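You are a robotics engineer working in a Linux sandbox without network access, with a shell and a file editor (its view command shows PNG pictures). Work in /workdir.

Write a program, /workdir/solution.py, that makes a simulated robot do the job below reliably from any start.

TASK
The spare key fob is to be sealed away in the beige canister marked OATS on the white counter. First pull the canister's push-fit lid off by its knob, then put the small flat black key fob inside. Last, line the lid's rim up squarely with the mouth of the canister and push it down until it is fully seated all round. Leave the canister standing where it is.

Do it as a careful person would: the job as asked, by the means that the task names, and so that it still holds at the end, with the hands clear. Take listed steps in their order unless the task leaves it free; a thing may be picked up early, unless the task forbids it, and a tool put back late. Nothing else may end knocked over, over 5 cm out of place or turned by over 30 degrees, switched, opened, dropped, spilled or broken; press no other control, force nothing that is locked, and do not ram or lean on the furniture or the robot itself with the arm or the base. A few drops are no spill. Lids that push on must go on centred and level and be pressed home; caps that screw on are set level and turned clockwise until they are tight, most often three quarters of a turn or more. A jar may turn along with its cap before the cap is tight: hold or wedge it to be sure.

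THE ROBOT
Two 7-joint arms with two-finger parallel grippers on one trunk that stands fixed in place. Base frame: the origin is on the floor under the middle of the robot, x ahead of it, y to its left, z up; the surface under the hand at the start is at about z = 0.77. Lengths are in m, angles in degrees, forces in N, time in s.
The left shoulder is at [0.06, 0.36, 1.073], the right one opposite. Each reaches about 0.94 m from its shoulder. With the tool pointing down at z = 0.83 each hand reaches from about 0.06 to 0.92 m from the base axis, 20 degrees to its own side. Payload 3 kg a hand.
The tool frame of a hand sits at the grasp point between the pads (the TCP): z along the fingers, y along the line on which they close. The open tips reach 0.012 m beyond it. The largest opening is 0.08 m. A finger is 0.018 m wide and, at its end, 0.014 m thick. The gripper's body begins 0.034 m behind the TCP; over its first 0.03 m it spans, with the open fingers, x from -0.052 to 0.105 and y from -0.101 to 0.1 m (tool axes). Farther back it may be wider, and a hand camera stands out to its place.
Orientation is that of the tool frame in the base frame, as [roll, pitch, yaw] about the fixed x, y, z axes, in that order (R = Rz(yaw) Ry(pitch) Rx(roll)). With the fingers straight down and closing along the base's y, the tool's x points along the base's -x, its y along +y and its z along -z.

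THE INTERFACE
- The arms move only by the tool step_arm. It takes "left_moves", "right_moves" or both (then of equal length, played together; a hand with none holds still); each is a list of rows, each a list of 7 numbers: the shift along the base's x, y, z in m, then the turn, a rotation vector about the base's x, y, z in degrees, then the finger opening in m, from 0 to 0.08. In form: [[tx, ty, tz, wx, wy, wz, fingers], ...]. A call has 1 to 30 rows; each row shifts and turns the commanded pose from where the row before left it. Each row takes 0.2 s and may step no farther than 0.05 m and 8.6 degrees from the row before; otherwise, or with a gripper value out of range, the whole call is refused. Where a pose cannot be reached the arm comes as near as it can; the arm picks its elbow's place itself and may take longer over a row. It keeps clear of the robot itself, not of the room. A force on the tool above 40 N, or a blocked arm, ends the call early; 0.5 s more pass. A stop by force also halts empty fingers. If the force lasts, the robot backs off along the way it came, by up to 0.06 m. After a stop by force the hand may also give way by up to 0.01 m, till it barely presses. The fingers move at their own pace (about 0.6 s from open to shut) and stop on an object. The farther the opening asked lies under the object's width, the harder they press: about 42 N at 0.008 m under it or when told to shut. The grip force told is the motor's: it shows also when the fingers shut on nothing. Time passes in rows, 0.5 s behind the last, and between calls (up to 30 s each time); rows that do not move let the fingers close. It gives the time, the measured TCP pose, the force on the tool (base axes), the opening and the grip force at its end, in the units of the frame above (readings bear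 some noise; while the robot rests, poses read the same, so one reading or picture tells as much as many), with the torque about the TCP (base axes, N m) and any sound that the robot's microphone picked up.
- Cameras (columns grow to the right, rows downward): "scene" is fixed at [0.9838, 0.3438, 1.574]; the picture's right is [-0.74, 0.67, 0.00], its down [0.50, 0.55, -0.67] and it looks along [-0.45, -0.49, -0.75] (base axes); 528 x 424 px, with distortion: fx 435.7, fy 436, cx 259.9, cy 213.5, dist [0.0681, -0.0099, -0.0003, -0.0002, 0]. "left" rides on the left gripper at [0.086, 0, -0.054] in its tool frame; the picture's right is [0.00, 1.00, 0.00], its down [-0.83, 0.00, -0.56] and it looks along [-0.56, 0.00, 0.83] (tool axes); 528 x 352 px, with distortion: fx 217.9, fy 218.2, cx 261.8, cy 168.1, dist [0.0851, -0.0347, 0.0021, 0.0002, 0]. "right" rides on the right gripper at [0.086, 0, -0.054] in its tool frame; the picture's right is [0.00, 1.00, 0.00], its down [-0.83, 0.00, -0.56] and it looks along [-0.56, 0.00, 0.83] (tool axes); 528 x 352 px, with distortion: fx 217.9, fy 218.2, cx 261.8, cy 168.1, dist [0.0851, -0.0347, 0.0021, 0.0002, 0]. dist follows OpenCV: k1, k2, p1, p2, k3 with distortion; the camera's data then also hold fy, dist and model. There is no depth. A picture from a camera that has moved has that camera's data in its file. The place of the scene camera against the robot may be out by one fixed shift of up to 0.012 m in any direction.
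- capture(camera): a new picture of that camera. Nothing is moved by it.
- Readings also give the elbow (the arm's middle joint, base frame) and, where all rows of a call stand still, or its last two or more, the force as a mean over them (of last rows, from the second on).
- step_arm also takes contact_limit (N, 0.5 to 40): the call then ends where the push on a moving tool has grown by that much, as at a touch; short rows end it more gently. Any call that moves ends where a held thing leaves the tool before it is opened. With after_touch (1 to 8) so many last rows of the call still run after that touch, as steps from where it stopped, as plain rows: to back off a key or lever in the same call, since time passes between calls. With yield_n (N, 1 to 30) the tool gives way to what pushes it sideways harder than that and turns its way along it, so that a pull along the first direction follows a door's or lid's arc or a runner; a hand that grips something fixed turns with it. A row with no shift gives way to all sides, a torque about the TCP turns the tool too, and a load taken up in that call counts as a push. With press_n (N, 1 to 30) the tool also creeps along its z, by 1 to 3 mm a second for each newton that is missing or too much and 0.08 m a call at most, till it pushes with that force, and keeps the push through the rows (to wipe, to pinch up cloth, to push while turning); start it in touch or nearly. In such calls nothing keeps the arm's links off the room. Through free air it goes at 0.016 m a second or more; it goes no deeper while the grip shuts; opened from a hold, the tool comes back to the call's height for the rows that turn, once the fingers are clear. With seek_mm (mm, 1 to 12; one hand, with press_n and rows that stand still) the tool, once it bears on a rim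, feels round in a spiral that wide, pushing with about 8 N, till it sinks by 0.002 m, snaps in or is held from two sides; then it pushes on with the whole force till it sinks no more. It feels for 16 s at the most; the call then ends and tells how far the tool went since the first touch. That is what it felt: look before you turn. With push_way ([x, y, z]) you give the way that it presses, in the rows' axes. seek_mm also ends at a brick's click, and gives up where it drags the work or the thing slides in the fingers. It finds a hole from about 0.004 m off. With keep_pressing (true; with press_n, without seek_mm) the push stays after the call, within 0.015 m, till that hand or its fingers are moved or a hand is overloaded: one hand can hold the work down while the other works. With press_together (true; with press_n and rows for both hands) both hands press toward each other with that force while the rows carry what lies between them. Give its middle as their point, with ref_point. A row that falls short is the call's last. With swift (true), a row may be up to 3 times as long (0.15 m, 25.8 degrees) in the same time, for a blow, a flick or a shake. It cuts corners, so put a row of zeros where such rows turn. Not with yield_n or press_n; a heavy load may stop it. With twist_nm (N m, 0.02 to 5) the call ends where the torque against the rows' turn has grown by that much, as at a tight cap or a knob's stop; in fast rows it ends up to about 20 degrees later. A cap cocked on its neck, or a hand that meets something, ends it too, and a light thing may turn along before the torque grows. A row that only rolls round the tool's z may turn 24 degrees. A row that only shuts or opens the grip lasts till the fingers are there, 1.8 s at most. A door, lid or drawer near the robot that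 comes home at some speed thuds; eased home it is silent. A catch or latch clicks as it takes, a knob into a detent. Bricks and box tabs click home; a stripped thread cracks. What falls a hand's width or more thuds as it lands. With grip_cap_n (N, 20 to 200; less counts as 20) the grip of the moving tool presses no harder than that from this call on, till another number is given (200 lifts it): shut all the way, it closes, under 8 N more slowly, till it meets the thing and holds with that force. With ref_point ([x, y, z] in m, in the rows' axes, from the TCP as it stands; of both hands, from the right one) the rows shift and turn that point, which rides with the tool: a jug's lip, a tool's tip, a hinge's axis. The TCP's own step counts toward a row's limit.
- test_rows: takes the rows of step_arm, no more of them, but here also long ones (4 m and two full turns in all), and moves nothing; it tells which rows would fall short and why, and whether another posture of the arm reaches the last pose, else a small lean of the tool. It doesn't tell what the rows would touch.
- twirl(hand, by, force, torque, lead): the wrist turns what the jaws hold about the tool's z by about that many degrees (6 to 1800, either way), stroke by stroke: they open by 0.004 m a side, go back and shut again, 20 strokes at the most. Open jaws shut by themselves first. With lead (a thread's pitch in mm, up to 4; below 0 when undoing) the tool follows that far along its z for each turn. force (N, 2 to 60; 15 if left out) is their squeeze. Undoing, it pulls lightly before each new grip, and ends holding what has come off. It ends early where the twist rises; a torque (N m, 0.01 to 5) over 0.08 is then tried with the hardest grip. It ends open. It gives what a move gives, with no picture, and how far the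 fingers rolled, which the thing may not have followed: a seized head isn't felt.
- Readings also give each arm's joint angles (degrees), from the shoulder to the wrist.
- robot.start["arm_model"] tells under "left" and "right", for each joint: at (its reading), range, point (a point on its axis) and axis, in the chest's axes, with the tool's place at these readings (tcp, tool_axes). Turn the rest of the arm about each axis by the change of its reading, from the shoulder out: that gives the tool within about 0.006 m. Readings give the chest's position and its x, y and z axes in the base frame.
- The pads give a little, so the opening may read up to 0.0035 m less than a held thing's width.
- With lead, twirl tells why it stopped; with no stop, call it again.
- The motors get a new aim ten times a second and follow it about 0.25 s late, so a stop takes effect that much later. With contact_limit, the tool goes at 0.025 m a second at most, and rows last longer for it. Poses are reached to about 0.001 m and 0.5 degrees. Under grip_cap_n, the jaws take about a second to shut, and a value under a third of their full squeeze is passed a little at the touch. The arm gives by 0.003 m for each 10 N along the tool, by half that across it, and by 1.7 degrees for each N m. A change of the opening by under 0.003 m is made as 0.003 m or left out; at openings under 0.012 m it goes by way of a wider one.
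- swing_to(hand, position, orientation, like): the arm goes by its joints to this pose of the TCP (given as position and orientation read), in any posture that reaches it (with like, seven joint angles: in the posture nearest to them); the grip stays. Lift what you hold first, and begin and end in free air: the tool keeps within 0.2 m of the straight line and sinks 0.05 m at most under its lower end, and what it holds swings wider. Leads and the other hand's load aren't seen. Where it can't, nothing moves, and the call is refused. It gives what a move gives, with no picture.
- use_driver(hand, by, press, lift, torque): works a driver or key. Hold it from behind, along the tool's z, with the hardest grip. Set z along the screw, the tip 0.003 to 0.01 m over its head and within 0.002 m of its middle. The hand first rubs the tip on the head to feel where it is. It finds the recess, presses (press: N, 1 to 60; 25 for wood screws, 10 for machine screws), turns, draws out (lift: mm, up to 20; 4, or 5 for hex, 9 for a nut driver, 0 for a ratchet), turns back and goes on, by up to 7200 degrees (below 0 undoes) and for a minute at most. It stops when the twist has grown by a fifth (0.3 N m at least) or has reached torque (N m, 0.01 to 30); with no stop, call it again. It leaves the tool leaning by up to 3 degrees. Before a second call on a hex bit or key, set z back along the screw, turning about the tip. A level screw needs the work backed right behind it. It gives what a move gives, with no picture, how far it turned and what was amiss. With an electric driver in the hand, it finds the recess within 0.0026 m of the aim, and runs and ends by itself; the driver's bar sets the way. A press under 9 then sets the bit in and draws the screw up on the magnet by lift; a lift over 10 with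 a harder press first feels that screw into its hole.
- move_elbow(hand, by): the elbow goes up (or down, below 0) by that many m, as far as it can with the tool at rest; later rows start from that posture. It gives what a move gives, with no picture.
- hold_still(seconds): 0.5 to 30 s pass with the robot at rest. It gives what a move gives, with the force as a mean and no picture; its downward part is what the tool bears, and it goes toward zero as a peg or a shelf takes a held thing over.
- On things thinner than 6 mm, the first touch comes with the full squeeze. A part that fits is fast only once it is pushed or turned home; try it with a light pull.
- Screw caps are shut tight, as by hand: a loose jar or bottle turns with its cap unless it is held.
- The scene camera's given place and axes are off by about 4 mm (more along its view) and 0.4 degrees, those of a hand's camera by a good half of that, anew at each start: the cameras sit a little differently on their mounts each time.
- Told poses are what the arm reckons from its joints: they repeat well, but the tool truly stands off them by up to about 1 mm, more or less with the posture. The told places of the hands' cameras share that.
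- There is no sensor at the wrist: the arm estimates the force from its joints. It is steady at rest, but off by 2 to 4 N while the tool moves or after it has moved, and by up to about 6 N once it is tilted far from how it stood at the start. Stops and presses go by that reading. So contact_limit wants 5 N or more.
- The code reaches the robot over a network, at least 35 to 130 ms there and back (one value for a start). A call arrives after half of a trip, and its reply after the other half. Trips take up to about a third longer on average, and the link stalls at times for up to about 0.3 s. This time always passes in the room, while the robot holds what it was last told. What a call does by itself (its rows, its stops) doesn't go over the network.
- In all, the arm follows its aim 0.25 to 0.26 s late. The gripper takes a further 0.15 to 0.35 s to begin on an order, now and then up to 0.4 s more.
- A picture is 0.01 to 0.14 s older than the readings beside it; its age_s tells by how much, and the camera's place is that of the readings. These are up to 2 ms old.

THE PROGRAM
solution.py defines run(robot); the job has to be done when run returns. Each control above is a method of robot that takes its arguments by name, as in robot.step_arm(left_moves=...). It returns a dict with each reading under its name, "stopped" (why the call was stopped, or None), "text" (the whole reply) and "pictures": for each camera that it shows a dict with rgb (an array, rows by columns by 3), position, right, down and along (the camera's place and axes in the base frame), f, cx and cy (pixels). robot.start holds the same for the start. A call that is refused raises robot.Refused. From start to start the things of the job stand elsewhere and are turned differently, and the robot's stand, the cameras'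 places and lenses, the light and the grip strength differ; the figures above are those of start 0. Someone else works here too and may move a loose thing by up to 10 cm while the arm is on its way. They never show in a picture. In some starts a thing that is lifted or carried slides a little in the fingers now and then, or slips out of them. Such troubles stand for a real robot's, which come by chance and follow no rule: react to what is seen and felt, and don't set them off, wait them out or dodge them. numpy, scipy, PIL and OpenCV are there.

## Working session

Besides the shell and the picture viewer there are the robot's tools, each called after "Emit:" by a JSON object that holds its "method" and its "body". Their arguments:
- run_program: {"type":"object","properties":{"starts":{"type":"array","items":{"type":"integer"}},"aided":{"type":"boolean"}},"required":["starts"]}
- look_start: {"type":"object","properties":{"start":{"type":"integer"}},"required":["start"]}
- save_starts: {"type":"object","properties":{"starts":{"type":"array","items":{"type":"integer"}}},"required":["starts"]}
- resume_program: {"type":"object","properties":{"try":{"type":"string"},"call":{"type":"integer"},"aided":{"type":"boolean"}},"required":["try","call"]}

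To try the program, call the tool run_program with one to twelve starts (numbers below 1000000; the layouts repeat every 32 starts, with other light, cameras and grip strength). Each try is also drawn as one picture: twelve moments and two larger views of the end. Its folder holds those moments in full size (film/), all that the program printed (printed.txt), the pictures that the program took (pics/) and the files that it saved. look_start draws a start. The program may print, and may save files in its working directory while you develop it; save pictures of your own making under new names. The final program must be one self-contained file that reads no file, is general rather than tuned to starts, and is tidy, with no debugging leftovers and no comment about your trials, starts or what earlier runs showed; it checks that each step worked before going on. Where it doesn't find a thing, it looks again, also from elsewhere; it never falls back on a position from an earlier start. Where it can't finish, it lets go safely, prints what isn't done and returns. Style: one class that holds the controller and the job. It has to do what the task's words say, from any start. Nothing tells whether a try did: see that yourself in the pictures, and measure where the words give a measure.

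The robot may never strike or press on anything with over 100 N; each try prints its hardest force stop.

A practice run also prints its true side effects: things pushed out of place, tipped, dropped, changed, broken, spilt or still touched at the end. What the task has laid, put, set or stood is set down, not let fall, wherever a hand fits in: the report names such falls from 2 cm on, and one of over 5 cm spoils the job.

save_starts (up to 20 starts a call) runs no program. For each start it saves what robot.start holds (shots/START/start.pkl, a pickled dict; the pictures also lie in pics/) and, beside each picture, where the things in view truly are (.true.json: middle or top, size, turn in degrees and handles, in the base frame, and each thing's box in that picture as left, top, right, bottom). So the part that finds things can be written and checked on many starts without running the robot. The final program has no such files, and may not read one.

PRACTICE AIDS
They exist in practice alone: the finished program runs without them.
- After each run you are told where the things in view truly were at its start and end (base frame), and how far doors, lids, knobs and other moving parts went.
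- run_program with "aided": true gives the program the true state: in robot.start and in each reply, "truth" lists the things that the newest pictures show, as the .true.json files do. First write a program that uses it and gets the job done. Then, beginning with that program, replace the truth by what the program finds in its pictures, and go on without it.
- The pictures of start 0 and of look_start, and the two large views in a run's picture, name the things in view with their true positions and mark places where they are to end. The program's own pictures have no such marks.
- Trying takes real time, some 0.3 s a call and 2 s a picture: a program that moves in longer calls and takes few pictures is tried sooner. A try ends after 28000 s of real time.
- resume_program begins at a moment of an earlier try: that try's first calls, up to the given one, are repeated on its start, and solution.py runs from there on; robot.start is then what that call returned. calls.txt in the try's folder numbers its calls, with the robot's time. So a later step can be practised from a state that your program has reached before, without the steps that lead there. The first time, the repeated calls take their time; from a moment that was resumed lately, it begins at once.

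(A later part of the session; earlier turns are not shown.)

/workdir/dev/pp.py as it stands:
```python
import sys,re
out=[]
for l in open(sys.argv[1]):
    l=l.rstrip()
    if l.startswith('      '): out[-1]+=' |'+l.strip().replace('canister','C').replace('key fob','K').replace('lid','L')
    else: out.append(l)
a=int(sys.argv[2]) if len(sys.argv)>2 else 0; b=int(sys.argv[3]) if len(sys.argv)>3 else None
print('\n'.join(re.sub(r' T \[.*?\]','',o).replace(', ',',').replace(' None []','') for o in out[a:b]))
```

View /workdir/dev/t.png

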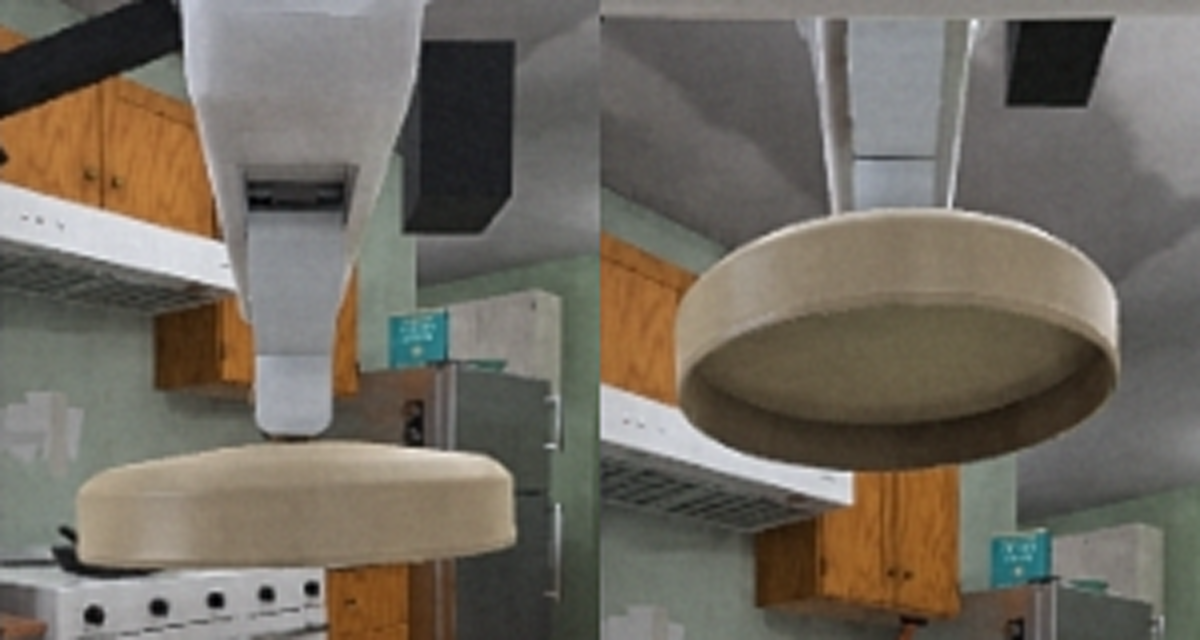

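Emit:
{"method": "run_program", "body": {"starts": [4,6,7,8,13,15,17,18], "aided": true}}

```text
start 4: the program ran to its end; ended at 32 s after 31 calls; force stops 0; side effects: none; picture: runs/007_start4/film.png
truly, at the start (base frame, m): canister middle [0.651, -0.197, 0.837], turned -166.0 degrees; key fob middle [0.743, 0.025, 0.776], turned -13.0 degrees; lid middle [0.651, -0.197, 0.913], turned -166.0 degrees; power bank middle [0.608, -0.417, 0.778], turned -133.0 degrees; plant stake middle [0.509, -0.325, 0.772], turned -132.0 degrees; paper towel roll middle [0.898, -0.276, 0.918], turned -135.0 degrees
truly, at the end (base frame, m): canister middle [0.65, -0.196, 0.837], turned -166.0 degrees; key fob middle [0.743, 0.025, 0.776], turned -13.0 degrees; lid middle [0.649, -0.197, 0.912], turned -166.0 degrees; paper towel roll middle [0.898, -0.276, 0.918], turned -135.0 degrees; plant stake middle [0.509, -0.325, 0.772], turned -132.0 degrees; paper towel stand middle [0.898, -0.276, 0.95], turned -95.0 degrees; power bank middle [0.608, -0.417, 0.778], turned -133.0 degrees; trash bag box middle [0.739, -0.598, 0.842], turned -139.0 degrees; pack of folded trash bags middle [0.739, -0.598, 0.828], turned -139.0 degrees

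      lid [0.621, -0.347, 0.948] 0
 19.4 [0.6316, -0.2967, 0.9688] [180.0, 0.0, -180.0] F [0.3, -1.8, 0.7] T [0.04, -0.08, -0.09] 0.0194 35.8 None []
      canister [0.651, -0.197, 0.837] 0
      key fob [0.743, 0.025, 0.776] 0
      lid [0.63, -0.296, 0.948] 0
 20.5 [0.6415, -0.2466, 0.968] [-179.9, 0.0, -180.0] F [-0.8, -1.4, 0.0] T [0.17, -0.26, -0.05] 0.0194 35.2 None []
      canister [0.651, -0.197, 0.837] 0
      key fob [0.743, 0.025, 0.776] 0
      lid [0.64, -0.246, 0.948] 0
 21.7 [0.6512, -0.1972, 0.9683] [180.0, 0.0, -180.0] F [0.5, -1.2, -0.7] T [0.07, 0.0, -0.15] 0.0194 35.2 None []
      canister [0.651, -0.197, 0.837] 0
      key fob [0.743, 0.025, 0.776] 0
      lid [0.65, -0.197, 0.948] 0
 22.7 [0.6515, -0.1971, 0.951] [180.0, 0.0, -180.0] F [0.3, -0.7, 0.1] T [0.05, -0.04, -0.04] 0.0194 34.9 None []
      canister [0.651, -0.197, 0.837] 0
      key fob [0.743, 0.025, 0.776] 0
      lid [0.65, -0.197, 0.931] 0
 25.7 [0.6516, -0.1973, 0.9344] [-179.9, 0.0, -180.0] F [0.0, 0.1, 2.4] T [-0.16, 0.05, 0.14] 0.0194 34.5 stopped in row 11 (right hand): the force on the tool changed by as much as was asked; the commanded pose now lies on the row's line, as far along as the tool got []
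      canister [0.651, -0.197, 0.837] 0
      key fob [0.743, 0.025, 0.776] 0
      lid [0.651, -0.197, 0.914] 0
 26.8 [0.6516, -0.1966, 0.9331] [-179.9, 0.0, -180.0] F [-1.9, -1.8, 8.4] T [-0.05, 0.0, 0.16] 0.0194 34.8 None ['heard: snap']
      canister [0.65, -0.196, 0.837] 0
      key fob [0.743, 0.025, 0.776] 0
      lid [0.65, -0.196, 0.913] 0
 27.8 [0.6516, -0.1966, 0.9331] [-179.9, 0.1, -180.0] F [-2.3, -3.7, 13.9] T [-0.05, 0.01, 0.17] 0.0194 35.0 None []
      canister [0.65, -0.196, 0.837] 0
      key fob [0.743, 0.025, 0.776] 0
      lid [0.65, -0.196, 0.913] 0
 29.1 [0.6504, -0.1968, 0.9324] [-179.9, 0.0, -180.0] F [0.5, -2.2, -0.1] T [0.02, 0.0, 0.02] 0.0194 34.8 None ['heard: pop']
      canister [0.65, -0.196, 0.837] 0
      key fob [0.743, 0.025, 0.776] 0
      lid [0.649, -0.197, 0.912] 0
 30.3 [0.6504, -0.1968, 0.9324] [-179.9, 0.0, -180.0] F [-0.1, -1.6, -0.1] T [0.01, 0.02, 0.05] 0.0504 0.1 None ['heard: snap']
      canister [0.65, -0.196, 0.837] 0
      key fob [0.743, 0.025, 0.776] 0
      lid [0.649, -0.197, 0.912] 0
 31.5 [0.6507, -0.1969, 0.9821] [-179.9, 0.0, -180.0] F [-0.5, -1.3, -0.7] T [0.0, -0.13, -0.1] 0.0504 0.1 None []
      canister [0.65, -0.196, 0.837] 0
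      key fob [0.743, 0.025, 0.776] 0
      lid [0.649, -0.197, 0.912] 0

start 6: the program ran to its end; ended at 33 s after 31 calls; force stops 0; side effects: none; picture: runs/007_start6/film.png
truly, at the start (base frame, m): canister middle [0.654, -0.179, 0.837], turned 42.0 degrees; key fob middle [0.758, 0.058, 0.776], turned 84.0 degrees; lid middle [0.654, -0.179, 0.913], turned 42.0 degrees; plant stake middle [0.544, -0.29, 0.772], turned -132.0 degrees; power bank middle [0.643, -0.382, 0.778], turned -133.0 degrees
truly, at the end (base frame, m): canister middle [0.654, -0.179, 0.837], turned 42.0 degrees; key fob middle [0.758, 0.058, 0.776], turned 84.0 degrees; lid middle [0.654, -0.179, 0.914], turned 42.0 degrees; plant stake middle [0.544, -0.29, 0.772], turned -132.0 degrees; power bank middle [0.643, -0.382, 0.778], turned -133.0 degrees; paper towel roll middle [0.933, -0.24, 0.918], turned -135.0 degrees; paper towel stand middle [0.933, -0.24, 0.95], turned -95.0 degrees; trash bag box middle [0.774, -0.562, 0.842], turned -139.0 degrees; pack of folded trash bags middle [0.774, -0.562, 0.828], turned -139.0 degrees
 0.776] 0
      lid [0.625, -0.329, 0.948] 0
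 20.2 [0.6343, -0.2791, 0.9683] [-180.0, 0.0, 180.0] F [1.4, 0.6, 0.3] T [0.09, -0.08, 0.07] 0.0198 21.5 None []
      canister [0.654, -0.179, 0.837] 0
      key fob [0.758, 0.058, 0.776] 0
      lid [0.634, -0.279, 0.948] 0
 21.4 [0.6435, -0.2293, 0.9684] [-180.0, 0.0, 180.0] F [0.7, -0.5, 0.2] T [0.21, -0.01, 0.1] 0.0198 20.7 None []
      canister [0.654, -0.179, 0.837] 0
      key fob [0.758, 0.058, 0.776] 0
      lid [0.643, -0.229, 0.949] 0
 22.6 [0.654, -0.1786, 0.9673] [-180.0, 0.0, 180.0] F [-0.5, 0.5, -0.1] T [0.11, -0.08, -0.02] 0.0198 21.2 None []
      canister [0.654, -0.179, 0.837] 0
      key fob [0.758, 0.058, 0.776] 0
      lid [0.654, -0.179, 0.948] 0
 23.6 [0.6539, -0.1788, 0.9511] [-180.0, 0.0, 180.0] F [-0.2, 0.3, 0.6] T [0.08, -0.1, 0.02] 0.0198 21.1 None []
      canister [0.654, -0.179, 0.837] 0
      key fob [0.758, 0.058, 0.776] 0
      lid [0.654, -0.179, 0.931] 0
 26.8 [0.6541, -0.1785, 0.9325] [-180.0, 0.0, 180.0] F [1.7, 0.7, 1.2] T [-0.05, 0.03, -0.01] 0.0198 21.0 stopped in row 11 (right hand): the force on the tool changed by as much as was asked; the commanded pose now lies on the row's line, as far along as the tool got ['heard: snap']
      canister [0.654, -0.179, 0.837] 0
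      key fob [0.758, 0.058, 0.776] 0
      lid [0.654, -0.179, 0.913] 0
 27.8 [0.654, -0.1794, 0.9325] [-180.0, 0.0, 180.0] F [0.9, 2.2, 4.9] T [-0.02, 0.06, 0.0] 0.0198 20.6 None []
      canister [0.654, -0.179, 0.838] 0
      key fob [0.758, 0.058, 0.776] 0
      lid [0.654, -0.179, 0.913] 0
 28.7 [0.6541, -0.1793, 0.9325] [-180.0, 0.1, 180.0] F [-1.1, -0.1, 10.6] T [-0.03, 0.11, 0.0] 0.0198 20.5 None []
      canister [0.654, -0.179, 0.837] 0
      key fob [0.758, 0.058, 0.776] 0
      lid [0.654, -0.179, 0.913] 0
 30.3 [0.6544, -0.1791, 0.9339] [-180.0, 0.0, 180.0] F [1.4, 0.9, 0.6] T [0.05, 0.1, -0.05] 0.0198 20.9 None ['heard: pop']
      canister [0.654, -0.179, 0.837] 0
      key fob [0.758, 0.058, 0.776] 0
      lid [0.654, -0.179, 0.914] 0
 31.4 [0.6542, -0.1793, 0.9327] [-180.0, 0.0, 180.0] F [1.1, 0.9, 0.4] T [0.1, -0.08, 0.03] 0.0498 0.0 None ['heard: snap']
      canister [0.654, -0.179, 0.837] 0
      key fob [0.758, 0.058, 0.776] 0
      lid [0.654, -0.179, 0.914] 0
 32.6 [0.6541, -0.1792, 0.9831] [-180.0, 0.0, 180.0] F [1.1, 0.9, -1.2] T [0.06, 0.07, -0.1] 0.0498 0.1 None []
      canister [0.654, -0.179, 0.837] 0
      key fob [0.758, 0.058, 0.776] 0
      lid [0.654, -0.179, 0.914] 0

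start 7: the program ran to its end; ended at 32 s after 31 calls; force stops 0; side effects: none; picture: runs/007_start7/film.png
truly, at the start (base frame, m): canister middle [0.656, -0.134, 0.837], turned -58.0 degrees; key fob middle [0.813, 0.048, 0.776], turned 162.0 degrees; lid middle [0.656, -0.134, 0.913], turned -58.0 degrees; plant stake middle [0.509, -0.254, 0.772], turned -132.0 degrees; power bank middle [0.608, -0.346, 0.778], turned -133.0 degrees
truly, at the end (base frame, m): canister middle [0.657, -0.134, 0.837], turned -58.0 degrees; key fob middle [0.813, 0.048, 0.776], turned 162.0 degrees; lid middle [0.657, -0.134, 0.913], turned -58.0 degrees; paper towel roll middle [0.898, -0.205, 0.918], turned -135.0 degrees; paper towel stand middle [0.898, -0.205, 0.95], turned -95.0 degrees; plant stake middle [0.509, -0.254, 0.772], turned -132.0 degrees; power bank middle [0.608, -0.346, 0.778], turned -133.0 degrees; trash bag box middle [0.739, -0.527, 0.842], turned -139.0 degrees; pack of folded trash bags middle [0.739, -0.527, 0.828], turned -139.0 degrees
48, 0.776] 0
      lid [0.626, -0.285, 0.948] 0
 19.0 [0.6355, -0.234, 0.9678] [-179.9, 0.0, -180.0] F [-1.3, -0.4, -0.2] T [-0.04, -0.24, -0.07] 0.0196 23.8 None []
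      canister [0.656, -0.134, 0.837] 0
      key fob [0.813, 0.048, 0.776] 0
      lid [0.636, -0.234, 0.948] 0
 20.2 [0.6456, -0.1839, 0.968] [-179.9, 0.0, -179.9] F [-0.8, 0.6, 0.9] T [-0.19, -0.18, 0.03] 0.0196 24.1 None []
      canister [0.656, -0.134, 0.837] 0
      key fob [0.813, 0.048, 0.776] 0
      lid [0.646, -0.184, 0.948] 0
 21.4 [0.6555, -0.1333, 0.9682] [-179.9, 0.0, -180.0] F [-0.8, -0.5, 0.0] T [-0.04, -0.13, 0.11] 0.0196 24.5 None []
      canister [0.656, -0.134, 0.837] 0
      key fob [0.813, 0.048, 0.776] 0
      lid [0.656, -0.133, 0.948] 0
 22.5 [0.6556, -0.1338, 0.9509] [180.0, 0.0, -180.0] F [-1.7, 0.5, -0.4] T [-0.16, -0.23, 0.08] 0.0196 24.4 None []
      canister [0.656, -0.134, 0.837] 0
      key fob [0.813, 0.048, 0.776] 0
      lid [0.656, -0.134, 0.931] 0
 25.6 [0.6558, -0.134, 0.934] [-179.9, 0.0, -180.0] F [-0.9, 1.0, 1.2] T [-0.07, -0.08, 0.0] 0.0196 23.7 stopped in row 11 (right hand): the force on the tool changed by as much as was asked; the commanded pose now lies on the row's line, as far along as the tool got []
      canister [0.656, -0.134, 0.837] 0
      key fob [0.813, 0.048, 0.776] 0
      lid [0.656, -0.134, 0.914] 0
 26.8 [0.656, -0.1338, 0.9319] [-179.9, 0.1, -180.0] F [-2.0, 1.7, 5.2] T [-0.17, -0.2, 0.07] 0.0198 23.9 None []
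      canister [0.656, -0.134, 0.837] 0
      key fob [0.813, 0.048, 0.776] 0
      lid [0.656, -0.134, 0.912] 0
 27.7 [0.6565, -0.1336, 0.9324] [180.0, 0.2, -180.0] F [-4.6, -0.3, 11.3] T [-0.21, -0.18, 0.04] 0.0196 24.5 None ['heard: snap']
      canister [0.657, -0.134, 0.838] 0
      key fob [0.813, 0.048, 0.776] 0
      lid [0.657, -0.134, 0.913] 0
 29.1 [0.6565, -0.1337, 0.9324] [180.0, 0.1, -180.0] F [-1.8, 1.3, 1.7] T [-0.19, -0.28, 0.05] 0.0196 24.2 None []
      canister [0.657, -0.134, 0.837] 0
      key fob [0.813, 0.048, 0.776] 0
      lid [0.657, -0.134, 0.913] 0
 30.3 [0.6564, -0.1337, 0.9324] [180.0, 0.1, -179.9] F [-2.0, 1.2, 0.8] T [-0.2, -0.22, 0.04] 0.0495 0.0 None []
      canister [0.657, -0.134, 0.837] 0
      key fob [0.813, 0.048, 0.776] 0
      lid [0.657, -0.134, 0.913] 0
 31.5 [0.6559, -0.1343, 0.9824] [180.0, 0.1, -180.0] F [-1.7, 0.1, 0.1] T [0.01, -0.14, 0.07] 0.0495 0.1 None []
      canister [0.657, -0.134, 0.837] 0
      key fob [0.813, 0.048, 0.776] 0
      lid [0.657, -0.134, 0.913] 0

start 8: the program ran to its end; ended at 29 s after 31 calls; force stops 0; side effects: none; picture: runs/007_start8/film.png
truly, at the start (base frame, m): canister middle [0.704, -0.082, 0.837], turned -124.0 degrees; key fob middle [0.86, 0.16, 0.776], turned -70.0 degrees; lid middle [0.704, -0.082, 0.913], turned -124.0 degrees; plant stake middle [0.545, -0.29, 0.772], turned -132.0 degrees; paper towel roll middle [0.933, -0.24, 0.918], turned -135.0 degrees; power bank middle [0.644, -0.382, 0.778], turned -133.0 degrees
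truly, at the end (base frame, m): canister middle [0.704, -0.082, 0.837], turned -124.0 degrees; key fob middle [0.86, 0.16, 0.776], turned -70.0 degrees; lid middle [0.704, -0.082, 0.913], turned -124.0 degrees; paper towel roll middle [0.933, -0.24, 0.918], turned -135.0 degrees; paper towel stand middle [0.933, -0.24, 0.95], turned -95.0 degrees; plant stake middle [0.545, -0.29, 0.772], turned -132.0 degrees; power bank middle [0.644, -0.382, 0.778], turned -133.0 degrees
0.948] 0
 16.8 [0.6743, -0.2317, 0.9679] [-180.0, -0.1, 180.0] F [-0.4, -0.1, 0.2] T [-0.01, -0.12, -0.01] 0.0191 37.8 None []
      canister [0.704, -0.082, 0.837] 0
      key fob [0.86, 0.16, 0.776] 0
      lid [0.675, -0.232, 0.948] 0
 18.0 [0.6838, -0.1823, 0.9673] [-180.0, 0.0, 180.0] F [-0.5, -0.8, 0.6] T [0.12, 0.03, 0.06] 0.0191 37.8 None []
      canister [0.704, -0.082, 0.837] 0
      key fob [0.86, 0.16, 0.776] 0
      lid [0.684, -0.182, 0.947] 0
 19.1 [0.6938, -0.1317, 0.968] [-180.0, 0.0, 180.0] F [-0.5, 0.1, 0.0] T [0.04, -0.16, -0.05] 0.0191 38.4 None []
      canister [0.704, -0.082, 0.837] 0
      key fob [0.86, 0.16, 0.776] 0
      lid [0.694, -0.132, 0.948] 0
 20.3 [0.7038, -0.082, 0.9676] [-180.0, 0.0, 180.0] F [-1.0, -0.3, 0.1] T [-0.09, -0.12, 0.05] 0.0191 38.0 None []
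      canister [0.704, -0.082, 0.837] 0
      key fob [0.86, 0.16, 0.776] 0
      lid [0.704, -0.082, 0.948] 0
 21.3 [0.7036, -0.0819, 0.9509] [-180.0, 0.0, 180.0] F [-0.7, -0.5, 0.6] T [0.09, 0.03, 0.04] 0.0191 38.1 None []
      canister [0.704, -0.082, 0.837] 0
      key fob [0.86, 0.16, 0.776] 0
      lid [0.704, -0.082, 0.931] 0
 24.0 [0.7042, -0.0817, 0.9337] [-180.0, 0.1, 180.0] F [-1.4, -1.2, 5.7] T [0.02, -0.01, 0.1] 0.0191 37.8 None []
      canister [0.704, -0.082, 0.837] 0
      key fob [0.86, 0.16, 0.776] 0
      lid [0.705, -0.081, 0.914] 0
 24.8 [0.7042, -0.0817, 0.9337] [-180.0, 0.1, 180.0] F [-1.4, -1.2, 5.7] T [0.03, -0.01, 0.1] 0.0191 37.5 None []
      canister [0.704, -0.082, 0.837] 0
      key fob [0.86, 0.16, 0.776] 0
      lid [0.705, -0.082, 0.914] 0
 25.7 [0.7046, -0.0816, 0.9328] [179.9, 0.1, 180.0] F [-0.8, -0.5, 9.5] T [0.01, 0.08, 0.09] 0.0191 37.9 None ['heard: snap']
      canister [0.705, -0.081, 0.837] 0
      key fob [0.86, 0.16, 0.776] 0
      lid [0.705, -0.081, 0.913] 0
 27.1 [0.7042, -0.0819, 0.9328] [-180.0, 0.1, 180.0] F [-1.1, -1.0, 1.9] T [0.06, -0.08, 0.1] 0.0191 38.3 None []
      canister [0.704, -0.082, 0.838] 0
      key fob [0.86, 0.16, 0.776] 0
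      lid [0.704, -0.082, 0.913] 0
 28.2 [0.7041, -0.0818, 0.9328] [-180.0, 0.1, 180.0] F [-0.7, -0.9, 1.4] T [0.05, -0.01, 0.09] 0.0502 0.1 None []
      canister [0.704, -0.082, 0.837] 0
      key fob [0.86, 0.16, 0.776] 0
      lid [0.704, -0.082, 0.913] 0
 29.4 [0.7037, -0.0821, 0.9838] [-180.0, 0.1, 180.0] F [0.1, 0.6, 0.4] T [-0.08, 0.06, -0.11] 0.0502 0.1 None []
      canister [0.704, -0.082, 0.837] 0
      key fob [0.86, 0.16, 0.776] 0
      lid [0.704, -0.082, 0.913] 0

start 13: the program ran to its end; ended at 34 s after 31 calls; force stops 0; side effects: none; picture: runs/007_start13/film.png
truly, at the start (base frame, m): canister middle [0.67, -0.157, 0.837], turned 59.0 degrees; key fob middle [0.785, -0.017, 0.776], turned 158.0 degrees; lid middle [0.67, -0.157, 0.913], turned 59.0 degrees; plant stake middle [0.509, -0.325, 0.772], turned -132.0 degrees
truly, at the end (base frame, m): canister middle [0.67, -0.157, 0.837], turned 59.0 degrees; key fob middle [0.785, -0.017, 0.776], turned 158.0 degrees; lid middle [0.67, -0.157, 0.913], turned 59.0 degrees; paper towel roll middle [0.898, -0.276, 0.918], turned -135.0 degrees; paper towel stand middle [0.898, -0.276, 0.95], turned -95.0 degrees; plant stake middle [0.509, -0.325, 0.772], turned -132.0 degrees; power bank middle [0.608, -0.417, 0.778], turned -133.0 degrees
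  key fob [0.785, -0.017, 0.776] 0
      lid [0.64, -0.307, 0.948] 0
 21.3 [0.6504, -0.2567, 0.9679] [180.0, 0.0, -179.9] F [-0.9, -0.2, -1.6] T [-0.07, -0.12, 0.04] 0.0196 29.0 None []
      canister [0.67, -0.157, 0.837] 0
      key fob [0.785, -0.017, 0.776] 0
      lid [0.651, -0.257, 0.948] 0
 22.5 [0.6603, -0.2071, 0.9678] [180.0, 0.0, 180.0] F [0.1, 0.3, -1.8] T [-0.07, -0.17, -0.04] 0.0196 28.8 None []
      canister [0.67, -0.157, 0.837] 0
      key fob [0.785, -0.017, 0.776] 0
      lid [0.661, -0.207, 0.948] 0
 23.7 [0.6704, -0.1572, 0.9674] [180.0, 0.0, 180.0] F [-0.8, -1.9, -0.7] T [0.3, -0.17, -0.01] 0.0196 28.9 None []
      canister [0.67, -0.157, 0.837] 0
      key fob [0.785, -0.017, 0.776] 0
      lid [0.67, -0.157, 0.948] 0
 24.8 [0.6707, -0.1572, 0.9511] [180.0, 0.0, 180.0] F [0.3, 0.0, 0.6] T [0.07, 0.01, 0.05] 0.0196 29.3 None []
      canister [0.67, -0.157, 0.837] 0
      key fob [0.785, -0.017, 0.776] 0
      lid [0.671, -0.157, 0.931] 0
 27.8 [0.6706, -0.157, 0.9337] [180.0, 0.0, 180.0] F [-0.7, -0.9, 1.2] T [-0.01, -0.02, 0.07] 0.0196 28.8 stopped in row 11 (right hand): the force on the tool changed by as much as was asked; the commanded pose now lies on the row's line, as far along as the tool got []
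      canister [0.671, -0.157, 0.837] 0
      key fob [0.785, -0.017, 0.776] 0
      lid [0.671, -0.157, 0.914] 0
 28.8 [0.67, -0.1571, 0.9326] [180.0, 0.0, 180.0] F [-1.9, -1.5, 6.4] T [0.06, 0.06, 0.09] 0.0196 29.0 None ['heard: snap']
      canister [0.67, -0.157, 0.837] 0
      key fob [0.785, -0.017, 0.776] 0
      lid [0.67, -0.157, 0.913] 0
 29.7 [0.6701, -0.1571, 0.9326] [180.0, 0.1, 180.0] F [-2.9, -1.9, 9.8] T [0.05, 0.05, 0.11] 0.0196 28.9 None []
      canister [0.67, -0.157, 0.837] 0
      key fob [0.785, -0.017, 0.776] 0
      lid [0.67, -0.157, 0.913] 0
 31.1 [0.6701, -0.1571, 0.9326] [180.0, 0.1, 180.0] F [0.2, -0.6, 0.2] T [0.07, -0.06, 0.11] 0.0196 28.7 None []
      canister [0.67, -0.157, 0.837] 0
      key fob [0.785, -0.017, 0.776] 0
      lid [0.67, -0.157, 0.913] 0
 32.3 [0.6701, -0.1571, 0.9326] [180.0, 0.1, 180.0] F [0.0, -0.7, -0.2] T [0.08, -0.01, 0.11] 0.0497 0.0 None []
      canister [0.67, -0.157, 0.837] 0
      key fob [0.785, -0.017, 0.776] 0
      lid [0.67, -0.157, 0.913] 0
 33.5 [0.6698, -0.1568, 0.9832] [180.0, 0.1, 180.0] F [0.9, -0.1, -0.2] T [0.03, 0.12, -0.01] 0.0497 0.1 None []
      canister [0.67, -0.157, 0.837] 0
      key fob [0.785, -0.017, 0.776] 0
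      lid [0.67, -0.157, 0.913] 0

start 15: the program ran to its end; ended at 31 s after 31 calls; force stops 0; side effects: none; picture: runs/007_start15/film.png
truly, at the start (base frame, m): canister middle [0.645, -0.158, 0.837], turned 153.0 degrees; key fob middle [0.8, 0.039, 0.776], turned 120.0 degrees; lid middle [0.645, -0.158, 0.913], turned 153.0 degrees; plant stake middle [0.544, -0.361, 0.772], turned -132.0 degrees
truly, at the end (base frame, m): canister middle [0.645, -0.158, 0.837], turned 154.0 degrees; key fob middle [0.8, 0.039, 0.776], turned 120.0 degrees; lid middle [0.645, -0.158, 0.914], turned 154.0 degrees; plant stake middle [0.544, -0.361, 0.772], turned -132.0 degrees; paper towel roll middle [0.933, -0.311, 0.918], turned -135.0 degrees; paper towel stand middle [0.933, -0.311, 0.95], turned -95.0 degrees; power bank middle [0.643, -0.453, 0.778], turned -133.0 degrees
39, 0.776] 0
      lid [0.615, -0.309, 0.948] 0
 19.2 [0.6256, -0.2585, 0.9678] [-180.0, -0.1, 180.0] F [-0.4, -0.5, -1.4] T [0.01, -0.24, -0.03] 0.0201 24.2 None []
      canister [0.645, -0.158, 0.837] 0
      key fob [0.8, 0.039, 0.776] 0
      lid [0.625, -0.259, 0.948] 0
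 20.3 [0.6356, -0.2079, 0.9684] [-179.9, 0.0, -179.9] F [0.3, -2.2, -0.7] T [0.15, -0.26, -0.05] 0.0201 24.2 None []
      canister [0.645, -0.158, 0.837] 0
      key fob [0.8, 0.039, 0.776] 0
      lid [0.636, -0.208, 0.948] 0
 21.5 [0.6455, -0.1582, 0.9677] [-180.0, 0.0, 180.0] F [0.3, -1.7, -1.3] T [0.03, -0.11, 0.03] 0.0201 24.3 None []
      canister [0.645, -0.158, 0.837] 0
      key fob [0.8, 0.039, 0.776] 0
      lid [0.646, -0.158, 0.948] 0
 22.5 [0.6454, -0.1583, 0.9507] [-180.0, 0.0, 180.0] F [0.7, -0.9, -0.2] T [0.09, 0.03, 0.09] 0.0201 24.0 None []
      canister [0.645, -0.158, 0.837] 0
      key fob [0.8, 0.039, 0.776] 0
      lid [0.645, -0.158, 0.931] 0
 25.5 [0.6453, -0.1582, 0.9334] [-180.0, -0.1, 180.0] F [-0.3, -2.4, -0.2] T [0.31, -0.03, 0.07] 0.0201 23.8 stopped in row 11 (right hand): the force on the tool changed by as much as was asked; the commanded pose now lies on the row's line, as far along as the tool got []
      canister [0.645, -0.158, 0.837] 0
      key fob [0.8, 0.039, 0.776] 0
      lid [0.645, -0.158, 0.913] 0
 26.4 [0.6454, -0.1581, 0.9329] [-180.0, 0.0, 180.0] F [-2.2, -2.7, 4.8] T [0.29, -0.09, 0.08] 0.0201 24.2 None ['heard: snap']
      canister [0.645, -0.158, 0.837] 0
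      key fob [0.8, 0.039, 0.776] 0
      lid [0.645, -0.158, 0.913] 0
 27.4 [0.6456, -0.158, 0.9329] [-180.0, 0.1, 180.0] F [-3.4, -3.1, 10.1] T [0.26, -0.06, 0.07] 0.0201 23.9 None []
      canister [0.646, -0.158, 0.837] 0
      key fob [0.8, 0.039, 0.776] 0
      lid [0.646, -0.158, 0.913] 0
 28.7 [0.6447, -0.1583, 0.9325] [-180.0, -0.1, 180.0] F [-0.8, -1.8, -0.2] T [0.25, -0.03, 0.02] 0.0201 24.1 None ['heard: pop']
      canister [0.645, -0.158, 0.837] 0
      key fob [0.8, 0.039, 0.776] 0
      lid [0.645, -0.158, 0.913] 0
 29.9 [0.6448, -0.1582, 0.9336] [-180.0, -0.1, 180.0] F [-0.6, -1.8, 0.3] T [0.18, -0.07, 0.11] 0.0502 0.0 None []
      canister [0.645, -0.158, 0.837] 0
      key fob [0.8, 0.039, 0.776] 0
      lid [0.645, -0.158, 0.914] 0
 31.0 [0.6449, -0.1584, 0.9832] [-180.0, -0.1, 180.0] F [-0.2, -1.2, 1.4] T [0.23, -0.11, -0.09] 0.0502 0.1 None []
      canister [0.645, -0.158, 0.837] 0
      key fob [0.8, 0.039, 0.776] 0
      lid [0.645, -0.158, 0.914] 0

start 17: the program ran to its end; ended at 32 s after 31 calls; force stops 0; side effects: none; picture: runs/007_start17/film.png
truly, at the start (base frame, m): canister middle [0.63, -0.053, 0.837], turned -116.0 degrees; key fob middle [0.795, 0.17, 0.776], turned 36.0 degrees; lid middle [0.63, -0.053, 0.913], turned -116.0 degrees; paper towel roll middle [0.863, -0.24, 0.918], turned -135.0 degrees; paper towel stand middle [0.863, -0.24, 0.95], turned -95.0 degrees
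truly, at the end (base frame, m): canister middle [0.63, -0.053, 0.837], turned -116.0 degrees; key fob middle [0.795, 0.17, 0.776], turned 36.0 degrees; lid middle [0.63, -0.053, 0.912], turned -116.0 degrees; paper towel roll middle [0.863, -0.24, 0.918], turned -135.0 degrees; paper towel stand middle [0.863, -0.24, 0.95], turned -95.0 degrees; plant stake middle [0.474, -0.29, 0.772], turned -132.0 degrees; power bank middle [0.573, -0.382, 0.778], turned -133.0 degrees
0.795, 0.17, 0.776] 0
      lid [0.6, -0.203, 0.948] 0
 19.6 [0.6101, -0.1536, 0.9677] [-180.0, 0.0, 180.0] F [-0.5, -0.2, 0.1] T [0.02, -0.29, -0.06] 0.0198 28.9 None []
      canister [0.63, -0.053, 0.837] 0
      key fob [0.795, 0.17, 0.776] 0
      lid [0.61, -0.154, 0.948] 0
 20.9 [0.6205, -0.1031, 0.9677] [-180.0, 0.0, 180.0] F [-0.7, -0.6, 0.6] T [0.16, -0.19, -0.17] 0.0198 29.0 None []
      canister [0.63, -0.053, 0.837] 0
      key fob [0.795, 0.17, 0.776] 0
      lid [0.621, -0.103, 0.948] 0
 22.1 [0.6298, -0.0538, 0.9678] [-180.0, 0.0, 180.0] F [0.2, -1.0, 0.7] T [0.03, -0.18, 0.13] 0.0198 29.3 None []
      canister [0.63, -0.053, 0.837] 0
      key fob [0.795, 0.17, 0.776] 0
      lid [0.63, -0.054, 0.948] 0
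 23.2 [0.6298, -0.0532, 0.9505] [-180.0, 0.0, 180.0] F [-0.7, -0.3, 1.7] T [-0.03, -0.16, -0.03] 0.0198 29.2 None []
      canister [0.63, -0.053, 0.837] 0
      key fob [0.795, 0.17, 0.776] 0
      lid [0.63, -0.053, 0.931] 0
 26.4 [0.6303, -0.0528, 0.933] [-179.9, 0.1, 180.0] F [0.5, 0.9, 1.7] T [-0.25, -0.19, -0.02] 0.0198 28.9 stopped in row 11 (right hand): the force on the tool changed by as much as was asked; the commanded pose now lies on the row's line, as far along as the tool got ['heard: snap']
      canister [0.63, -0.053, 0.837] 0
      key fob [0.795, 0.17, 0.776] 0
      lid [0.63, -0.053, 0.913] 0
 27.4 [0.6302, -0.0528, 0.933] [-179.9, 0.1, 180.0] F [1.1, -0.1, 6.4] T [-0.32, -0.13, 0.02] 0.0198 28.9 None []
      canister [0.63, -0.053, 0.837] 0
      key fob [0.795, 0.17, 0.776] 0
      lid [0.63, -0.053, 0.913] 0
 28.4 [0.6305, -0.0526, 0.933] [180.0, 0.3, -180.0] F [1.0, 0.9, 11.2] T [-0.31, -0.1, -0.02] 0.0198 28.9 None []
      canister [0.631, -0.053, 0.837] 0
      key fob [0.795, 0.17, 0.776] 0
      lid [0.631, -0.053, 0.913] 0
 29.9 [0.6293, -0.0534, 0.9327] [180.0, 0.0, -180.0] F [0.3, 0.7, 0.6] T [-0.24, -0.14, -0.07] 0.0198 28.6 None ['heard: pop']
      canister [0.63, -0.053, 0.837] 0
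      key fob [0.795, 0.17, 0.776] 0
      lid [0.629, -0.053, 0.913] 0
 31.1 [0.6294, -0.0534, 0.9328] [180.0, 0.0, -180.0] F [0.2, 0.8, 1.2] T [-0.2, -0.14, -0.07] 0.0498 0.1 None ['heard: snap']
      canister [0.63, -0.053, 0.837] 0
      key fob [0.795, 0.17, 0.776] 0
      lid [0.63, -0.053, 0.912] 0
 32.3 [0.6292, -0.0535, 0.983] [180.0, 0.0, -180.0] F [0.1, -0.5, -0.1] T [0.2, 0.03, -0.01] 0.0498 0.1 None []
      canister [0.63, -0.053, 0.837] 0
      key fob [0.795, 0.17, 0.776] 0
      lid [0.63, -0.053, 0.912] 0

start 18: the program ran to its end; ended at 31 s after 31 calls; force stops 0; side effects: none; picture: runs/007_start18/film.png
truly, at the start (base frame, m): canister middle [0.703, -0.083, 0.837], turned 169.0 degrees; key fob middle [0.899, 0.22, 0.776], turned 57.0 degrees; lid middle [0.703, -0.083, 0.913], turned 169.0 degrees
truly, at the end (base frame, m): canister middle [0.703, -0.084, 0.837], turned 169.0 degrees; key fob middle [0.899, 0.22, 0.776], turned 57.0 degrees; lid middle [0.703, -0.084, 0.913], turned 169.0 degrees; paper towel roll middle [0.933, -0.24, 0.918], turned -135.0 degrees; paper towel stand middle [0.933, -0.24, 0.95], turned -95.0 degrees; plant stake middle [0.545, -0.29, 0.772], turned -132.0 degrees; power bank middle [0.644, -0.382, 0.778], turned -133.0 degrees
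2, 0.776] 0
      lid [0.673, -0.234, 0.948] 0
 18.9 [0.6824, -0.1836, 0.9682] [-179.9, -0.2, -179.9] F [-0.8, 0.4, -0.9] T [0.01, -0.19, -0.03] 0.0196 29.1 None []
      canister [0.703, -0.083, 0.837] 0
      key fob [0.899, 0.22, 0.776] 0
      lid [0.683, -0.184, 0.948] 0
 20.0 [0.6936, -0.1328, 0.9683] [-179.9, -0.2, -179.9] F [-1.9, -0.8, -2.8] T [0.21, -0.28, 0.18] 0.0196 29.1 None []
      canister [0.703, -0.083, 0.837] 0
      key fob [0.899, 0.22, 0.776] 0
      lid [0.694, -0.133, 0.949] 0
 21.2 [0.7019, -0.0826, 0.9679] [-179.9, -0.2, -179.9] F [-0.8, -1.6, -3.5] T [0.19, -0.16, 0.12] 0.0196 29.2 None []
      canister [0.703, -0.083, 0.837] 0
      key fob [0.899, 0.22, 0.776] 0
      lid [0.702, -0.083, 0.948] 0
 22.2 [0.7021, -0.0826, 0.951] [-179.9, -0.2, -179.9] F [-0.3, 0.0, -1.2] T [-0.02, -0.06, 0.05] 0.0196 29.1 None []
      canister [0.703, -0.083, 0.837] 0
      key fob [0.899, 0.22, 0.776] 0
      lid [0.703, -0.083, 0.932] 0
 25.1 [0.7027, -0.0826, 0.9338] [180.0, -0.2, -179.9] F [-0.2, 0.4, 1.6] T [0.03, -0.18, 0.08] 0.0196 29.3 stopped in row 11 (right hand): the force on the tool changed by as much as was asked; the commanded pose now lies on the row's line, as far along as the tool got []
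      canister [0.703, -0.083, 0.837] 0
      key fob [0.899, 0.22, 0.776] 0
      lid [0.703, -0.083, 0.914] 0
 26.1 [0.7026, -0.0828, 0.9326] [180.0, -0.1, -179.9] F [-1.7, 0.9, 5.8] T [0.01, -0.17, 0.03] 0.0196 29.1 None ['heard: snap']
      canister [0.703, -0.083, 0.837] 0
      key fob [0.899, 0.22, 0.776] 0
      lid [0.703, -0.083, 0.913] 0
 27.0 [0.7029, -0.0826, 0.9326] [180.0, -0.1, -179.9] F [-3.2, -1.0, 10.9] T [-0.02, -0.12, 0.04] 0.0196 29.3 None []
      canister [0.703, -0.083, 0.837] 0
      key fob [0.899, 0.22, 0.776] 0
      lid [0.703, -0.083, 0.913] 0
 28.4 [0.7027, -0.0829, 0.9326] [180.0, -0.1, -179.9] F [-0.6, 0.5, 0.9] T [0.04, -0.27, 0.05] 0.0196 29.4 None []
      canister [0.703, -0.084, 0.838] 0
      key fob [0.899, 0.22, 0.776] 0
      lid [0.703, -0.084, 0.913] 0
 29.6 [0.7027, -0.0829, 0.9326] [180.0, -0.1, -179.9] F [-0.3, 0.4, 0.3] T [0.02, -0.21, 0.03] 0.0498 0.1 None []
      canister [0.703, -0.084, 0.837] 0
      key fob [0.899, 0.22, 0.776] 0
      lid [0.703, -0.084, 0.913] 0
 30.7 [0.7023, -0.0831, 0.9823] [180.0, -0.1, -179.9] F [0.1, -0.4, -2.3] T [0.1, -0.13, 0.02] 0.0498 0.0 None []
      canister [0.703, -0.084, 0.837] 0
      key fob [0.899, 0.22, 0.776] 0
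      lid [0.703, -0.084, 0.913] 0
```

```bash
cd /workdir; for s in 4 6 7 8 13 15 17 18; do echo == $s; python3 dev/pp.py runs/007_start$s/printed.txt 5 9 | sed 's/stopped in row.*got/STOP/; s/|K[^|]*//; s/\[-\?1[78][09][^]]*\]//'| cut -c1-200; done
```

```text
== 4
 8.3 [0.6517,-0.197,0.9332]  F [-0.4,-0.6,0.0] 0.0194 34.9 None ['heard: pop'] |C [0.651,-0.197,0.837] 0 |L [0.651,-0.197,0.913] 0
 9.4 [0.6517,-0.197,0.9358]  F [-0.3,-1.6,0.8] 0.0194 35.1 |C [0.651,-0.197,0.837] 0 |L [0.65,-0.197,0.916] 0
 10.5 [0.652,-0.197,0.9417]  F [-0.2,-1.4,-0.3] 0.0194 34.7 |C [0.651,-0.197,0.837] 0 |L [0.651,-0.197,0.921] 0
 12.3 [0.6513,-0.1974,0.9684]  F [0.1,-1.2,0.5] 0.0194 35.5 |C [0.651,-0.197,0.837] 0 |L [0.65,-0.197,0.948] 0
== 6
 8.8 [0.6542,-0.179,0.9327]  F [-0.5,-0.9,1.4] 0.0198 20.4 |C [0.654,-0.179,0.837] 0 |L [0.654,-0.179,0.913] 0
 9.8 [0.6542,-0.1788,0.9356]  F [-0.6,-0.4,-0.4] 0.0198 20.8 None ['heard: pop'] |C [0.654,-0.179,0.837] 0 |L [0.654,-0.179,0.916] 0
 11.0 [0.6543,-0.1788,0.941]  F [-0.5,0.5,-0.9] 0.0198 21.6 |C [0.654,-0.179,0.837] 0 |L [0.654,-0.179,0.921] 0
 12.8 [0.654,-0.179,0.9679]  F [1.2,1.0,-1.3] 0.0198 21.1 |C [0.654,-0.179,0.837] 0 |L [0.654,-0.179,0.948] 0
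== 7
 7.7 [0.6552,-0.134,0.9325]  F [-1.2,0.2,0.7] 0.0196 23.7 None ['heard: pop'] |C [0.656,-0.134,0.837] 0 |L [0.655,-0.134,0.913] 0
 8.8 [0.6553,-0.1341,0.9359]  F [-1.4,1.0,-0.4] 0.0196 24.0 |C [0.656,-0.134,0.837] 0 |L [0.656,-0.134,0.916] 0
 9.9 [0.6556,-0.1341,0.9411]  F [-0.2,1.0,-0.5] 0.0196 23.9 |C [0.656,-0.134,0.837] 0 |L [0.656,-0.134,0.921] 0
 11.7 [0.6555,-0.1339,0.9682]  F [-0.3,0.5,-0.3] 0.0196 24.3 |C [0.656,-0.134,0.837] 0 |L [0.656,-0.134,0.948] 0
== 8
 7.0 [0.7039,-0.0819,0.9327]  F [0.4,1.2,-0.2] 0.0194 39.1 |C [0.704,-0.082,0.837] 0 |L [0.704,-0.082,0.913] 0
 8.0 [0.7035,-0.0819,0.9354]  F [0.3,1.2,-1.2] 0.0194 38.0 None ['heard: pop'] |C [0.704,-0.082,0.837] 0 |L [0.704,-0.082,0.916] 0
 9.2 [0.7037,-0.082,0.941]  F [0.2,0.9,-1.6] 0.0194 38.1 |C [0.704,-0.082,0.837] 0 |L [0.704,-0.082,0.921] 0
 10.9 [0.7034,-0.0823,0.9677]  F [0.4,0.2,-1.4] 0.0191 37.9 |C [0.704,-0.082,0.837] 0 |L [0.704,-0.082,0.948] 0
== 13
 10.0 [0.6703,-0.1569,0.9326]  F [0.3,-0.5,-0.8] 0.0196 29.0 None ['heard: pop'] |C [0.67,-0.157,0.837] 0 |L [0.67,-0.157,0.913] 0
 11.1 [0.6701,-0.1568,0.9359]  F [1.2,-0.5,-2.8] 0.0196 29.6 |C [0.67,-0.157,0.837] 0 |L [0.67,-0.157,0.916] 0
 12.3 [0.6701,-0.1571,0.9411]  F [0.1,0.3,-1.1] 0.0196 28.8 |C [0.67,-0.157,0.837] 0 |L [0.67,-0.157,0.921] 0
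 14.1 [0.6699,-0.1575,0.9674]  F [-1.0,0.8,-0.1] 0.0196 29.0 |C [0.67,-0.157,0.837] 0 |L [0.67,-0.157,0.948] 0
== 15
 8.1 [0.6451,-0.1583,0.9332]  F [0.8,-1.7,-0.4] 0.0201 24.3 |C [0.645,-0.158,0.837] 0 |L [0.645,-0.158,0.913] 0
 9.2 [0.645,-0.1584,0.9358]  F [1.7,-1.5,-1.0] 0.0201 23.4 None ['heard: pop'] |C [0.645,-0.158,0.837] 0 |L [0.645,-0.158,0.916] 0
 10.4 [0.645,-0.1584,0.9406]  F [1.8,-1.5,-2.3] 0.0201 23.8 |C [0.645,-0.158,0.837] 0 |L [0.645,-0.159,0.92] 0
 12.2 [0.6454,-0.1585,0.9681]  F [1.2,-1.9,-2.4] 0.0201 23.8 |C [0.645,-0.158,0.837] 0 |L [0.645,-0.159,0.948] 0
== 17
 7.9 [0.6298,-0.0536,0.9328]  F [-0.9,-0.5,0.4] 0.0198 28.8 None ['heard: pop'] |C [0.63,-0.053,0.837] 0 |L [0.63,-0.053,0.913] 0
 9.1 [0.6298,-0.0537,0.9352]  F [0.0,0.2,0.3] 0.0198 29.0 |C [0.63,-0.053,0.837] 0 |L [0.63,-0.054,0.915] 0
 10.3 [0.63,-0.0534,0.9409]  F [0.1,0.2,-0.5] 0.0198 28.6 |C [0.63,-0.053,0.837] 0 |L [0.63,-0.053,0.921] 0
 12.1 [0.63,-0.0533,0.9678]  F [-0.3,-0.8,1.0] 0.0198 29.1 |C [0.63,-0.053,0.837] 0 |L [0.63,-0.053,0.948] 0
== 18
 7.9 [0.7022,-0.0828,0.9325]  F [0.9,-1.2,-1.2] 0.0196 28.5 None ['heard: pop'] |C [0.703,-0.083,0.837] 0 |L [0.703,-0.083,0.913] 0
 8.9 [0.7022,-0.0828,0.9355]  F [-0.5,-0.1,-2.6] 0.0196 29.0 |C [0.703,-0.083,0.837] 0 |L [0.703,-0.083,0.916] 0
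 10.1 [0.7021,-0.0826,0.9409]  F [-0.7,0.1,-2.8] 0.0196 28.5 |C [0.703,-0.083,0.837] 0 |L [0.703,-0.083,0.921] 0
 11.8 [0.7022,-0.0828,0.9672]  F [0.0,-0.7,-2.0] 0.0196 28.9 |C [0.703,-0.083,0.837] 0 |L [0.703,-0.083,0.948] 0
```

```bash
cd /workdir; cat > dev/common.py <<'E'
import pickle, json, glob, os, numpy as np, cv2
def load_start(i):
    s=pickle.load(open(f'/workdir/shots/{i}/start.pkl','rb')); th={}
    for c in ['scene','left','right']:
        for t in json.load(open(f'/workdir/shots/{i}/pics/000_{c}.true.json'))['things']: th.setdefault(t['name'],t)
    return s,th
def load_pic(path):
    p=json.load(open(path.replace('.png','.json')))
    for k in ('position','right','down','along','dist'): p[k]=np.array(p[k],float)
    p['rgb']=cv2.imread(path)[:,:,::-1].copy(); return p
def proj(p,P):
    M=np.array([p['right'],p['down'],p['along']]); q=(np.asarray(P)-p['position'])@M.T
    x,y=q[...,0]/q[...,2],q[...,1]/q[...,2]; k1,k2,p1,p2,k3=p['dist']; r=x*x+y*y; g=1+k1*r+k2*r*r+k3*r**3
    return np.stack([p['f']*(x*g+2*p1*x*y+p2*(r+2*x*x))+p['cx'],p['fy']*(y*g+p1*(r+2*y*y)+2*p2*x*y)+p['cy']],-1)
E
cat > dev/col.py <<'E'
from common import *
rows=[]
for i in range(32):
    s,th=load_start(i); c=np.array(th['canister']['centre'])
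    for cam,p in s['pictures'].items():
        im=p['rgb'].astype(np.float32)
        def smp(P):
            uv=proj(p,np.atleast_2d(P)); ok=(uv[:,0]>1)&(uv[:,0]<526)&(uv[:,1]>1)&(uv[:,1]<im.shape[0]-2)
            if not ok.any(): return np.full(3,np.nan)
            u=np.rint(uv[ok]).astype(int); return np.median(im[u[:,1],u[:,0]],0)
        a=np.linspace(0,6.28,24); ring=lambda r,z:np.c_[c[0]+r*np.cos(a),c[1]+r*np.sin(a),np.full(24,z)]
        W=smp(ring(.12,.77)); L=smp(ring(.035,.915)); K=smp(ring(.002,.932)); F=smp(th['key fob']['centre'])
        f=lambda v:(np.log(v/W)[[0,2]]-np.log(v/W)[1]).tolist()+[np.log(v/W)[1]]
        rows.append([i,*W,*f(L),*f(K),*f(F)])
r=np.array(rows); np.set_printoptions(precision=2,suppress=True,linewidth=160)
print('W rgb | lid r/g b/g lum | knob | fob')
for q in (0,5,25,50,75,95,100): print(q,np.nanpercentile(r[:,1:],q,axis=0))
print(np.nanpercentile(np.log(r[:,[1,3]]/r[:,[2]]),[0,5,50,95,100],axis=0))
for i in (0,5,9): 
    s,_=load_start(i); print([(c,p['f'],p['fy'],p['cx'],p['cy'],p['dist']) for c,p in s['pictures'].items() if c!='scene'])
a=cv2.imread('/workdir/shots/1/pics/000_scene.png')[0:200,370:528]; b=cv2.imread('/workdir/shots/2/pics/000_scene.png')[0:200,320:528]; c=cv2.imread('/workdir/shots/0/pics/000_scene.png')[130:330,350:528]
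cv2.imwrite('/workdir/dev/t.png',cv2.resize(np.hstack([a,b,c]),None,fx=2.5,fy=2.5,interpolation=cv2.INTER_CUBIC))
E
cd dev; python3 col.py
```

```text
W rgb | lid r/g b/g lum | knob | fob
0 [118.   154.5  144.5    0.    -0.2   -0.23  -0.    -0.42  -1.62  -0.11  -0.19  -1.67]
5 [167.25 171.5  167.62   0.05  -0.2   -0.22   0.12  -0.41  -0.4   -0.07  -0.11  -1.64]
25 [188.   188.88 184.88   0.07  -0.18  -0.17   0.19  -0.39  -0.3   -0.04   0.02  -1.54]
50 [204.75 206.25 205.25   0.09  -0.17  -0.13   0.21  -0.36  -0.25  -0.02   0.04  -1.45]
75 [217.5  220.25 218.25   0.1   -0.15  -0.1    0.23  -0.33  -0.22   0.     0.06  -1.36]
95 [239.75 237.38 239.5    0.11  -0.11  -0.05   0.25  -0.2   -0.16   0.06   0.11  -0.76]
100 [255.   254.   255.     0.12  -0.01   0.01   0.26   0.02   0.04   0.1    0.21  -0.05]
[[-0.55 -0.15]
 [-0.06 -0.08]
 [-0.01 -0.01]
 [ 0.06  0.03]
 [ 0.12  0.21]]
[('right', 217.9, 218.2, 261.8, 168.1, array([ 0.09, -0.03,  0.  ,  0.  ,  0.  ])), ('left', 217.9, 218.2, 261.8, 168.1, array([ 0.09, -0.03,  0.  ,  0.  ,  0.  ]))]
[('right', 217.9, 218.2, 261.8, 168.1, array([ 0.09, -0.03,  0.  ,  0.  ,  0.  ])), ('left', 217.9, 218.2, 261.8, 168.1, array([ 0.09, -0.03,  0.  ,  0.  ,  0.  ]))]
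[('right', 217.9, 218.2, 261.8, 168.1, array([ 0.09, -0.03,  0.  ,  0.  ,  0.  ])), ('left', 217.9, 218.2, 261.8, 168.1, array([ 0.09, -0.03,  0.  ,  0.  ,  0.  ]))]
```

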